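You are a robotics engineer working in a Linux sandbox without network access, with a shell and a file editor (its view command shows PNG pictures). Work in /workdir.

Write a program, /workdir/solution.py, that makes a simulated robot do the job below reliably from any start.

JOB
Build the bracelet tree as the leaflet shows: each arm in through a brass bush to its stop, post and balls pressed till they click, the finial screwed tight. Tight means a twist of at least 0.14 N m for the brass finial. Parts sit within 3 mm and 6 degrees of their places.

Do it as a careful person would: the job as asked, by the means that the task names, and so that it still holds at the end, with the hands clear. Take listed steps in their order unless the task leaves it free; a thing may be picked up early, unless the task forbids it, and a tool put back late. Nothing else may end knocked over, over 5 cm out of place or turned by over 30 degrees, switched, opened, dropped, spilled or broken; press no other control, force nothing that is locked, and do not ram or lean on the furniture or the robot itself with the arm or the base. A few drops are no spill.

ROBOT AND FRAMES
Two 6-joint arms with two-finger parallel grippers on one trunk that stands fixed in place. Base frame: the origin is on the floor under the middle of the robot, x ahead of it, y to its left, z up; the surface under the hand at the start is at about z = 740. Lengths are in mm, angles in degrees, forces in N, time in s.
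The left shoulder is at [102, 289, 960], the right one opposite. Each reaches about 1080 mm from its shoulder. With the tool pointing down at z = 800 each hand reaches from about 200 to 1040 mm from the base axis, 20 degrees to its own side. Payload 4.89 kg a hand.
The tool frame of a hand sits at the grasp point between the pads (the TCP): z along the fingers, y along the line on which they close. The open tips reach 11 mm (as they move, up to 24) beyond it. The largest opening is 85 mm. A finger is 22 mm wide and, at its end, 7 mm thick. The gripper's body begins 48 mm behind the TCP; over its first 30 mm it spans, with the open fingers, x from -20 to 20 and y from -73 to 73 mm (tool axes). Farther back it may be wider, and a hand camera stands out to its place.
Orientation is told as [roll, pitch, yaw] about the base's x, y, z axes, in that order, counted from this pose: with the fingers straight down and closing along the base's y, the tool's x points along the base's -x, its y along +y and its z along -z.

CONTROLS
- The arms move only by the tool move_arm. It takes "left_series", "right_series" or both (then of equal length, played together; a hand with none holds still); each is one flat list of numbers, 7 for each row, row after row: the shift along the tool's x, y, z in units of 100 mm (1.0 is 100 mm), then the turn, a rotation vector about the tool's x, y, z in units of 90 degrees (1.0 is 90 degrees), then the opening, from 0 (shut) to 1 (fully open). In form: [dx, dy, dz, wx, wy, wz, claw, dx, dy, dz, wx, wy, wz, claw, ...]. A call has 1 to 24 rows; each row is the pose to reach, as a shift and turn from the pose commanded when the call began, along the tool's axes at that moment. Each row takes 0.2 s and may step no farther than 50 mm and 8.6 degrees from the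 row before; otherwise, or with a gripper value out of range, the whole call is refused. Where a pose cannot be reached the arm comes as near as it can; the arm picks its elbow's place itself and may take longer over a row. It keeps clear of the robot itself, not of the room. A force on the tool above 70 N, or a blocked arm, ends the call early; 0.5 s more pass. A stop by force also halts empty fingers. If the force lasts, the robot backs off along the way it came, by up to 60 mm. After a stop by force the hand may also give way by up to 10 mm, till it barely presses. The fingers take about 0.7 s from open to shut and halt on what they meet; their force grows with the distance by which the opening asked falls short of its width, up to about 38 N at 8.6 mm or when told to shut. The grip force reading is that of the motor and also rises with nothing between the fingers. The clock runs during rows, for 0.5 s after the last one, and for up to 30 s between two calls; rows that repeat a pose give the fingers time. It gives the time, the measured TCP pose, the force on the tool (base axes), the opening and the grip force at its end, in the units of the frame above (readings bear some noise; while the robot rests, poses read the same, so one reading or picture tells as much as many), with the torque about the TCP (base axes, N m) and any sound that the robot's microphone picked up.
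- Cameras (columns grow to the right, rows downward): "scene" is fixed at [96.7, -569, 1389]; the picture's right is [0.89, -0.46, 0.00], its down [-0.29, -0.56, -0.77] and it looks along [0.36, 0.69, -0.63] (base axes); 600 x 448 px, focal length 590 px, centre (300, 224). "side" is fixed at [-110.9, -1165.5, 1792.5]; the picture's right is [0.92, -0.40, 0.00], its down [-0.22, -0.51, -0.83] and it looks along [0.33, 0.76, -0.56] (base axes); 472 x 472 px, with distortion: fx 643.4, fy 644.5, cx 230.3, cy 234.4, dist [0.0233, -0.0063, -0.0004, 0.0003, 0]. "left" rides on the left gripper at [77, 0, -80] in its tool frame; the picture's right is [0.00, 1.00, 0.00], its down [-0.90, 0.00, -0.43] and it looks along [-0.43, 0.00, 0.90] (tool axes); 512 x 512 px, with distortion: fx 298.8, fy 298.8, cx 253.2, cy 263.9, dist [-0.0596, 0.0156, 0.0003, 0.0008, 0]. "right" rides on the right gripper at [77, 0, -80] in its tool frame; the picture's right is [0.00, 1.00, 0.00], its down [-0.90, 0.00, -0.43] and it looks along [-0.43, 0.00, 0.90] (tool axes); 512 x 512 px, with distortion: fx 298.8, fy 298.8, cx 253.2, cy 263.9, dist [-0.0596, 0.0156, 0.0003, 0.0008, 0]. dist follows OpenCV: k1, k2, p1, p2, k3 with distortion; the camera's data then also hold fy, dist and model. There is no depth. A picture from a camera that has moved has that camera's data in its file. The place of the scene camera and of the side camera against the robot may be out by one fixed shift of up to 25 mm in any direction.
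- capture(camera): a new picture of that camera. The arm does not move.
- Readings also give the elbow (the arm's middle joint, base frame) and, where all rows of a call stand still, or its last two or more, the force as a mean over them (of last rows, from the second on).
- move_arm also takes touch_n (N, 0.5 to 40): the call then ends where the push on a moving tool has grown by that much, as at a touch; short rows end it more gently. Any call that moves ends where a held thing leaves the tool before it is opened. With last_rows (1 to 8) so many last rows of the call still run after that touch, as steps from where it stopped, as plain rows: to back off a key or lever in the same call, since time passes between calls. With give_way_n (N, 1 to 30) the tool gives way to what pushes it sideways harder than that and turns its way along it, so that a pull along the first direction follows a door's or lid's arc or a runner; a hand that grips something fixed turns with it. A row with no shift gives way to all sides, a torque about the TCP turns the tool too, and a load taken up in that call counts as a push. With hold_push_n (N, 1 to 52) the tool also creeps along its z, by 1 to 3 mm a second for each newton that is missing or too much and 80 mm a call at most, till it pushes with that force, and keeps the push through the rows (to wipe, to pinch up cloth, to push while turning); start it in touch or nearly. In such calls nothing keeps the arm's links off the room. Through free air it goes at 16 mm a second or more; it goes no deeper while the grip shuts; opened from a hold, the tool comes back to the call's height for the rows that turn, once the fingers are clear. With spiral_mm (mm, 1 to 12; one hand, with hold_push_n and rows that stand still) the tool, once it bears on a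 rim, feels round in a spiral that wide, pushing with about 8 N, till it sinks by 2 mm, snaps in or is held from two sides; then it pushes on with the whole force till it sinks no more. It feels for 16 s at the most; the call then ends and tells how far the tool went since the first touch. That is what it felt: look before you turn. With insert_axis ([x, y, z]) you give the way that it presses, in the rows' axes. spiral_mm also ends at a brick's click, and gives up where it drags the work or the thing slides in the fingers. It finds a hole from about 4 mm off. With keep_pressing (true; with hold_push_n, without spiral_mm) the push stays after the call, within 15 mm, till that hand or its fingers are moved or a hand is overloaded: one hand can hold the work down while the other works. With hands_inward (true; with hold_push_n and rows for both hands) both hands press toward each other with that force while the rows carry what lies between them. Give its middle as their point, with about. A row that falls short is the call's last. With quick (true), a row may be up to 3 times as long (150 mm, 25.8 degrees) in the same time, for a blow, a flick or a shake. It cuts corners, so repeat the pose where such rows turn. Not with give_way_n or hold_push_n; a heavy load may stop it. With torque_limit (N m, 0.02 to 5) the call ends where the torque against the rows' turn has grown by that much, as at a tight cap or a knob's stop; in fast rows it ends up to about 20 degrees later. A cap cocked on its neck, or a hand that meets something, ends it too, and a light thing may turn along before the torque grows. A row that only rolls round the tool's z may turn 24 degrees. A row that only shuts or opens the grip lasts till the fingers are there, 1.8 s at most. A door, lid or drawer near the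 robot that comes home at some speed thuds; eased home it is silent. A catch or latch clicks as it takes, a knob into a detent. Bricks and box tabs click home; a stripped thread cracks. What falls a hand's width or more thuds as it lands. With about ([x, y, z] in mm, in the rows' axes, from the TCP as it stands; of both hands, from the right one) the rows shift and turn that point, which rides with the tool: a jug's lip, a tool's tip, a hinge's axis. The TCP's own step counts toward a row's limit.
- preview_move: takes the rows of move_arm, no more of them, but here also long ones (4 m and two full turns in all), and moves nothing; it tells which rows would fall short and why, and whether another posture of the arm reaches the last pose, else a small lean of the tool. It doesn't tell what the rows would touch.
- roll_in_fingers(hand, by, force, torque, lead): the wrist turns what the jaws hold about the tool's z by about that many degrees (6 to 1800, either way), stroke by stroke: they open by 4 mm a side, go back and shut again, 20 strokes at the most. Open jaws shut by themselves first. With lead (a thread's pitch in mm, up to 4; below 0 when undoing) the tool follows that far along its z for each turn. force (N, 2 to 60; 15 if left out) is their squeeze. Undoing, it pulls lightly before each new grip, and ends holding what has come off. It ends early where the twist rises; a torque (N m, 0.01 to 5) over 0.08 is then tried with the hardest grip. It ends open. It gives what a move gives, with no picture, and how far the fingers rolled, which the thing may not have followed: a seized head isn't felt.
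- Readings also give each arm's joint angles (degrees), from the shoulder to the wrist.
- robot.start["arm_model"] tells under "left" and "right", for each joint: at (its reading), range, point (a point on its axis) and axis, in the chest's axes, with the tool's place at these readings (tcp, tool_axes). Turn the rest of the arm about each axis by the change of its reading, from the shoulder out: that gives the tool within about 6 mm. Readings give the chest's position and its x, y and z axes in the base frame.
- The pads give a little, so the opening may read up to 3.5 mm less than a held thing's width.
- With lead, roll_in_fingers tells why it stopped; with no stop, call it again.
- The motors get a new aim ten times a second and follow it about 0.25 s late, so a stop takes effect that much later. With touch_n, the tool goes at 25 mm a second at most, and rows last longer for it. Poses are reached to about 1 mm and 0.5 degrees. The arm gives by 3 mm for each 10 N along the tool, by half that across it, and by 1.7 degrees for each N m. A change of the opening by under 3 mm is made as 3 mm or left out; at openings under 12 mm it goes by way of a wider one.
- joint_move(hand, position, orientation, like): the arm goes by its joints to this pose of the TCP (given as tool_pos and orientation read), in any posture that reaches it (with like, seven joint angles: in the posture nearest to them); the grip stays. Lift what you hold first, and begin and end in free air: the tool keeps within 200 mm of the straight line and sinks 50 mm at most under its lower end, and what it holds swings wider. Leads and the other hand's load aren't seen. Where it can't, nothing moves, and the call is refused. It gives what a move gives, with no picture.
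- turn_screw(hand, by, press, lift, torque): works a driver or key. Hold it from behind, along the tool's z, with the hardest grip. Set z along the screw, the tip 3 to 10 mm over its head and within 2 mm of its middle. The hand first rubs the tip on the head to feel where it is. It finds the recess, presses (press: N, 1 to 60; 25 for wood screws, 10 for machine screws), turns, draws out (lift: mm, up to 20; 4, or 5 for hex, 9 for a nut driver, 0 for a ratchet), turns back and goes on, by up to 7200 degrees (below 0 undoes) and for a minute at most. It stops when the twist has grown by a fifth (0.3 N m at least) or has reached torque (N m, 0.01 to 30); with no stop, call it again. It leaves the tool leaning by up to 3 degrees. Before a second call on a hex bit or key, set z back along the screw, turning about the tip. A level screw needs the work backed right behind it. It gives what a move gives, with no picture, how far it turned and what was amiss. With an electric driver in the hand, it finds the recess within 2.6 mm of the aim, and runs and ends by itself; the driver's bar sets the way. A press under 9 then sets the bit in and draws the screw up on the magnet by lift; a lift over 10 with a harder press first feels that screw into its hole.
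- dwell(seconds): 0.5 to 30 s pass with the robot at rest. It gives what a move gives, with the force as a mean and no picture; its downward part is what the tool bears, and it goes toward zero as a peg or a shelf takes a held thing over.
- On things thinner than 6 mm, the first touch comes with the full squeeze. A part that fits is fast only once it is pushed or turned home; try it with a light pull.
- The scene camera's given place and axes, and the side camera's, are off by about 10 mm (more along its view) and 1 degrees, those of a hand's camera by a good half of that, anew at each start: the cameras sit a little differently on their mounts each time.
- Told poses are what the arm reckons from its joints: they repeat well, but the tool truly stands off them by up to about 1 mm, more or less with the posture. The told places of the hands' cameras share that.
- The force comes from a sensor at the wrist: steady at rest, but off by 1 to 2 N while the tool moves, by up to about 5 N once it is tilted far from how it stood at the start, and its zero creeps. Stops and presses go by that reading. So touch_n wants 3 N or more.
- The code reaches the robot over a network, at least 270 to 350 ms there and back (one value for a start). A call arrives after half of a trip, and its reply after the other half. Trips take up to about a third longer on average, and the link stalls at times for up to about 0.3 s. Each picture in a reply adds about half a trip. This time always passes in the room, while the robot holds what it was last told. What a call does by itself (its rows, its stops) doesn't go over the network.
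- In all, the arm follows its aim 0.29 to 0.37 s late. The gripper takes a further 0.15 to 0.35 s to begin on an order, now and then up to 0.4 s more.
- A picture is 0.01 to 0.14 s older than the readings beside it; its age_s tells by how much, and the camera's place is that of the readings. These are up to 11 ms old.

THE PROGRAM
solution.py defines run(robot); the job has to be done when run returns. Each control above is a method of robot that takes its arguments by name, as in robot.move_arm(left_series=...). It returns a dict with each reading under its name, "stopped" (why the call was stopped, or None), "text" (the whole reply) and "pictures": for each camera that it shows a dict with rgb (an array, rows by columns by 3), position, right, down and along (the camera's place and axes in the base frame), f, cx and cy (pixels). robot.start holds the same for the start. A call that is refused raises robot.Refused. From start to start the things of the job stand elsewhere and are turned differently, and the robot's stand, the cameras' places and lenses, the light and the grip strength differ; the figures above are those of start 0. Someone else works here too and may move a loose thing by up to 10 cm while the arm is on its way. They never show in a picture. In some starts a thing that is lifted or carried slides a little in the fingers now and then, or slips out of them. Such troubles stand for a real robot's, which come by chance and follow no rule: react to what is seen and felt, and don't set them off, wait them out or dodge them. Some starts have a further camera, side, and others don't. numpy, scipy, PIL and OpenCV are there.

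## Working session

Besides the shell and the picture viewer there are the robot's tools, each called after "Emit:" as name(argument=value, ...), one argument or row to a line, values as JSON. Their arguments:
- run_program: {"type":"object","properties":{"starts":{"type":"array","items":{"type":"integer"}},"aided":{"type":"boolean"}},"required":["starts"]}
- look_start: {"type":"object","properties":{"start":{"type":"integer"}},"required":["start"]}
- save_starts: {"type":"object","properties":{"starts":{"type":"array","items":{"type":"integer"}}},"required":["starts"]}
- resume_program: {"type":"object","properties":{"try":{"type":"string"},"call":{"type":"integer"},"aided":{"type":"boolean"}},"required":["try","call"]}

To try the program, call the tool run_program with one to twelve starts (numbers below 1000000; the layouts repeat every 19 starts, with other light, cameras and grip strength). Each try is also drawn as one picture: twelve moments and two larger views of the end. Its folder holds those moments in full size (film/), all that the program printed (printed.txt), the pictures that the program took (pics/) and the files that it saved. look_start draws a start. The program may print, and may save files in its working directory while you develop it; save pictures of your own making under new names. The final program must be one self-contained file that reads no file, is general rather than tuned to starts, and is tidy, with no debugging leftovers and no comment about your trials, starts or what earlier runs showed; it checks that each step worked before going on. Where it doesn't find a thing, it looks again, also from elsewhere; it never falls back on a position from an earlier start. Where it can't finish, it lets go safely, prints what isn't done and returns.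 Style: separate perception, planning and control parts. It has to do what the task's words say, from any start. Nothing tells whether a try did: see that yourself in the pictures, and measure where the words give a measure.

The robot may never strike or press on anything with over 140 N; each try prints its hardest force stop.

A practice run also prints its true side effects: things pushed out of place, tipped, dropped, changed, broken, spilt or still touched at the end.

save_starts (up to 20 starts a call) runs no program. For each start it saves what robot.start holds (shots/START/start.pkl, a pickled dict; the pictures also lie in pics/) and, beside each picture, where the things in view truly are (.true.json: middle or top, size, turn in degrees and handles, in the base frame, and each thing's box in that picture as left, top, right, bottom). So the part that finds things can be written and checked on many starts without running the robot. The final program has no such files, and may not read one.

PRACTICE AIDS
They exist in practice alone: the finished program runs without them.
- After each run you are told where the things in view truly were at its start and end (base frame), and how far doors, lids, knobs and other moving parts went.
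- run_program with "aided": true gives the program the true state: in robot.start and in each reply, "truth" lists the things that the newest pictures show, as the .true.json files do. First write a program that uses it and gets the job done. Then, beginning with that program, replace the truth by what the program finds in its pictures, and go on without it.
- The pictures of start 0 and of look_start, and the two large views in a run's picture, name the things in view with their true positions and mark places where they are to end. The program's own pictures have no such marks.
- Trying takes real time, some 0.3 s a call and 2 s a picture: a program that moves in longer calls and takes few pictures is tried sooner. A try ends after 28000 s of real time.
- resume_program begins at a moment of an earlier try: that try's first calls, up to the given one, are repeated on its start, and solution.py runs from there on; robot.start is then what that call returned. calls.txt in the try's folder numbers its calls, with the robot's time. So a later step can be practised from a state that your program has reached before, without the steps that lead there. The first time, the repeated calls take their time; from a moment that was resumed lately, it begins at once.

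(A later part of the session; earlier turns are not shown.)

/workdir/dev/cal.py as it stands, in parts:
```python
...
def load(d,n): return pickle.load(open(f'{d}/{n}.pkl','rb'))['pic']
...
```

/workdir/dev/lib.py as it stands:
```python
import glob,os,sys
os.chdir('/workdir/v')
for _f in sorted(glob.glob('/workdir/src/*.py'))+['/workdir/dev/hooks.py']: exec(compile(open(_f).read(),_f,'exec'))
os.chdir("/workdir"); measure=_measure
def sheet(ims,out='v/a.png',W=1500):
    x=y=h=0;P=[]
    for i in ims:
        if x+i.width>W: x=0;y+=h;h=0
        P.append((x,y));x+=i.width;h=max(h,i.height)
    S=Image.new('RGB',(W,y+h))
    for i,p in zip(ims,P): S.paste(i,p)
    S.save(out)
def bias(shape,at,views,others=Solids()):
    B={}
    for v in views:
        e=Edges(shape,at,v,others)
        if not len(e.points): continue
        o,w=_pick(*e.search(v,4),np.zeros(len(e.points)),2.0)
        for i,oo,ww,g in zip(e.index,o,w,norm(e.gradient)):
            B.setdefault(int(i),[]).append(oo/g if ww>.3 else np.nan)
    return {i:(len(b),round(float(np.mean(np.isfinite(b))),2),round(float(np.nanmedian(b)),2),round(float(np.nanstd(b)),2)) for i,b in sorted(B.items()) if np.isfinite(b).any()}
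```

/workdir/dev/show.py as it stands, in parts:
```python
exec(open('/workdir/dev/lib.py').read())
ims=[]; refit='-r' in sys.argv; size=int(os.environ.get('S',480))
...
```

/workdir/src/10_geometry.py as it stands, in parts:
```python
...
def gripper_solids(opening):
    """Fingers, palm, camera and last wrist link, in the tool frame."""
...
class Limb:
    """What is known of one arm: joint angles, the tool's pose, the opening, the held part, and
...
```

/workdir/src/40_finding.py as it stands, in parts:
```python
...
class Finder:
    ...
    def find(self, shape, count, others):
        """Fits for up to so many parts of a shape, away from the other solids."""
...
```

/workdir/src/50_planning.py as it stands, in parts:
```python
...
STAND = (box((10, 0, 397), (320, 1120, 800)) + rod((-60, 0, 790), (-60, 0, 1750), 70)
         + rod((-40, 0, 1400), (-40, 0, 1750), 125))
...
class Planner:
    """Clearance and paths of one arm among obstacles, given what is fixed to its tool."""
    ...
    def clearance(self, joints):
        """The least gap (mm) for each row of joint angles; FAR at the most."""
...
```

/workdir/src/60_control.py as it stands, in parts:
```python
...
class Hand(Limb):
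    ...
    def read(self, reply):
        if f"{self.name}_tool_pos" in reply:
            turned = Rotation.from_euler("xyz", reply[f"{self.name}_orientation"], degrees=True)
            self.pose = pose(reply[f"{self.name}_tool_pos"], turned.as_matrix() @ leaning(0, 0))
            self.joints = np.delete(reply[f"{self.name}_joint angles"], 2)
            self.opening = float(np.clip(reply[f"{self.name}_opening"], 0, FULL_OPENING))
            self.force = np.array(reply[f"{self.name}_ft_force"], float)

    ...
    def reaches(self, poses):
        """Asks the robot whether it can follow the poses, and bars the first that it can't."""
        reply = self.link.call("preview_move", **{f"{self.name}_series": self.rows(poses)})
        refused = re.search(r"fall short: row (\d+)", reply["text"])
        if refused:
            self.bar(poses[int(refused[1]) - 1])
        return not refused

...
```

```bash
cd /workdir && cat > /tmp/a.py <<'E'
exec(open('/workdir/dev/lib.py').read())
out=pickle.load(open('runs/020_start15/out.pkl','rb'))
L=Limb('left',(102,289,960)); P=Planner(L,gripper_solids(85),STAND)
rows=[]
for q,t in out:
    rows.append((q[2],q.round(),round(P.clearance(q[None])[0]),t[t.find('fall short'):][10:130] if 'short' in t else 'ok'))
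print(len(rows),sum(r[3]=='ok' for r in rows))
for r in sorted(rows,key=lambda r:r[0]):
    if r[3]!='ok' or r[0]>160: print(*r[1:])
E
python3 /tmp/a.py | cut -c1-170 | head -60
```

```text
153 113
[ 28.   7. 157. 164.  90. -54.] -2 : row 24 (row 24: the arm would meet the robot's body; short by 10.0 mm and 2.0 degrees; no clear posture reaches the la
[-16.   8. 160. 205. 123. -57.] 45 : row 24 (row 24: the arm would meet the robot's body; short by 4.0 mm and 0.0 degrees; no clear posture reaches the las
[-13. -12. 160. 140. 104.  17.] -27 : row 24 (row 24: the arm would meet the robot's body; short by 8.0 mm and 0.0 degrees; no clear posture reaches the las
[-25. -11. 160. 185. 109. -50.] -9 : row 24 (row 24: the arm would meet the robot's body; short by 6.0 mm and 1.0 degrees; no clear posture reaches the las
[-18.  -7. 160. 197.  70.  -2.] 2 : row 24 (row 24: the arm would meet the robot's body; short by 6.0 mm and 1.0 degrees; no clear posture reaches the las
[-16. -14. 160. 146.  90. -44.] -32 : row 24 (row 24: the arm would meet the robot's body; short by 9.0 mm and 1.0 degrees; no clear posture reaches the las
[ -8.   1. 160. 161.  90.  52.] 31 : row 24 (row 24: the arm would meet the robot's body; short by 6.0 mm and 1.0 degrees; no clear posture reaches the las
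[-18.   2. 161. 162.  90.  60.] 45 : row 24 (row 24: the arm would meet the robot's body; short by 6.0 mm and 1.0 degrees; no clear posture reaches the las
[ 14.  -0. 161. 160.  90.   7.] -3 : row 24 (row 24: the arm would meet the robot's body; short by 8.0 mm and 0.0 degrees; no clear posture reaches the las
[ 28.   8. 161. 169.  90.  16.] 0 : row 24 (row 24: the arm would meet the robot's body; short by 7.0 mm and 0.0 degrees; no clear posture reaches the las
[-10.  -5. 161. 155.  90.  38.] 1 : row 24 (row 24: the arm would meet the robot's body; short by 10.0 mm and 1.0 degrees; no clear posture reaches the la
[ 19.  -8. 161. 153.  90.  48.] -7 : row 24 (row 24: the arm would meet the robot's body; short by 12.0 mm and 1.0 degrees; no clear posture reaches the la
[-17.   4. 161. 182. 132. -56.] 45 : row 24 (row 24: the arm would meet the robot's body; short by 10.0 mm and 1.0 degrees; no clear posture reaches the la
[ 13.   7. 161. 168.  90.  20.] 23 : row 24 (row 24: the arm would meet the robot's body; short by 8.0 mm and 0.0 degrees; no clear posture reaches the las
[-14.   2. 161. 199.  69. -35.] 45 : row 24 (row 24: the arm would meet the robot's body; short by 10.0 mm and 2.0 degrees; no clear posture reaches the la
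[ 15. -11. 161. 150.  90. -52.] -10 : row 24 (row 24: the arm would meet the robot's body; short by 14.0 mm and 2.0 degrees; no clear posture reaches the la
[ 22.   4. 161. 166.  76.   7.] -1 : row 24 (row 24: the arm would meet the robot's body; short by 9.0 mm and 0.0 degrees; no clear posture reaches the las
[  8.  -5. 161. 156.  90.  -6.] -10 : row 24 (row 24: the arm would meet the robot's body; short by 12.0 mm and 0.0 degrees; no clear posture reaches the la
[-21.   3. 161. 164.  90.  66.] 45 : row 24 (row 24: the arm would meet the robot's body; short by 9.0 mm and 2.0 degrees; no clear posture reaches the las
[ 20. -13. 161. 148.  90. -20.] 4 : row 24 (row 24: the arm would meet the robot's body; short by 17.0 mm and 1.0 degrees; no clear posture reaches the la
[ 20. -13. 161. 148.  90.  68.] 5 : row 24 (row 24: the arm would meet the robot's body; short by 17.0 mm and 1.0 degrees; no clear posture reaches the la
[ -4.  12. 161. 203. 129.  -9.] 45 : row 24 (row 24: the arm would meet the robot's body; short by 17.0 mm and 2.0 degrees; no clear posture reaches the la
[ 28.  -1. 161. 181.  50. -18.] -6 : row 24 (row 24: the arm would meet the robot's body; short by 18.0 mm and 2.0 degrees; no clear posture reaches the la
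[  6.  -7. 161. 186.  91.   2.] -16 : row 24 (row 24: the arm would meet the robot's body; short by 12.0 mm and 1.0 degrees; no clear posture reaches the la
[ 30.  -7. 161. 179. 100.  49.] 7 : row 24 (row 24: the arm would meet the robot's body; short by 13.0 mm and 1.0 degrees; no clear posture reaches the la
[-19. -13. 162. 165. 123.  60.] -25 : row 24 (row 24: the arm would meet the robot's body; short by 15.0 mm and 3.0 degrees; no clear posture reaches the la
[-24.   1. 162. 164.  84. -79.] 45 : row 24 (row 24: the arm would meet the robot's body; short by 11.0 mm and 1.0 degrees; no clear posture reaches the la
[ -2.   6. 162. 167.  90.  34.] 45 : row 24 (row 24: the arm would meet the robot's body; short by 12.0 mm and 1.0 degrees; no clear posture reaches the la
[ 23.  12. 162. 189.  54. -20.] 22 : row 24 (row 24: the arm would meet the robot's body; short by 27.0 mm and 3.0 degrees; no clear posture reaches the la
[ 29.   1. 162. 165. 115. -61.] -7 : row 24 (row 24: the arm would meet the robot's body; short by 19.0 mm and 4.0 degrees; no clear posture reaches the la
[-29.  -5. 163. 195. 116. -18.] 37 : row 23, 24 (row 23: the arm would meet the robot's body; short by 4.0 mm and 0.0 degrees; no clear posture reaches the
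[  0. -13. 163. 150.  90.  -2.] -27 : row 23, 24 (row 23: the arm would meet the robot's body; short by 4.0 mm and 0.0 degrees; no clear posture reaches the
[ 16. -12. 163. 151.  90. -70.] -7 : row 23, 24 (row 23: the arm would meet the robot's body; short by 6.0 mm and 1.0 degrees; no clear posture reaches the
[-15.  -6. 163. 186.  78. -34.] 4 : row 23, 24 (row 23: the arm would meet the robot's body; short by 4.0 mm and 0.0 degrees; no clear posture reaches the
[-10.  13. 163. 212. 134. -73.] 45 : row 23, 24 (row 23: the arm would meet the robot's body; short by 7.0 mm and 1.0 degrees; no clear posture reaches the
[ 20.   7. 163. 176.  46. -10.] 10 : row 23, 24 (row 23: the arm would meet the robot's body; short by 4.0 mm and 0.0 degrees; no clear posture reaches the
[ -6.  -4. 163. 159.  90.  18.] 1 : row 23, 24 (row 23: the arm would meet the robot's body; short by 5.0 mm and 0.0 degrees; no clear posture reaches the
[ 24.  -7. 163. 156.  90.  -0.] -3 : row 23, 24 (row 23: the arm would meet the robot's body; short by 9.0 mm and 0.0 degrees; no clear posture reaches the
[-24.  -9. 163. 147. 110.  59.] 3 : row 23, 24 (row 23: the arm would meet the robot's body; short by 11.0 mm and 2.0 degrees; no clear posture reaches th
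[ 29.  12. 163. 182. 131.  27.] 6 : row 23, 24 (row 23: the arm would meet the robot's body; short by 7.0 mm and 1.0 degrees; no clear posture reaches the
```

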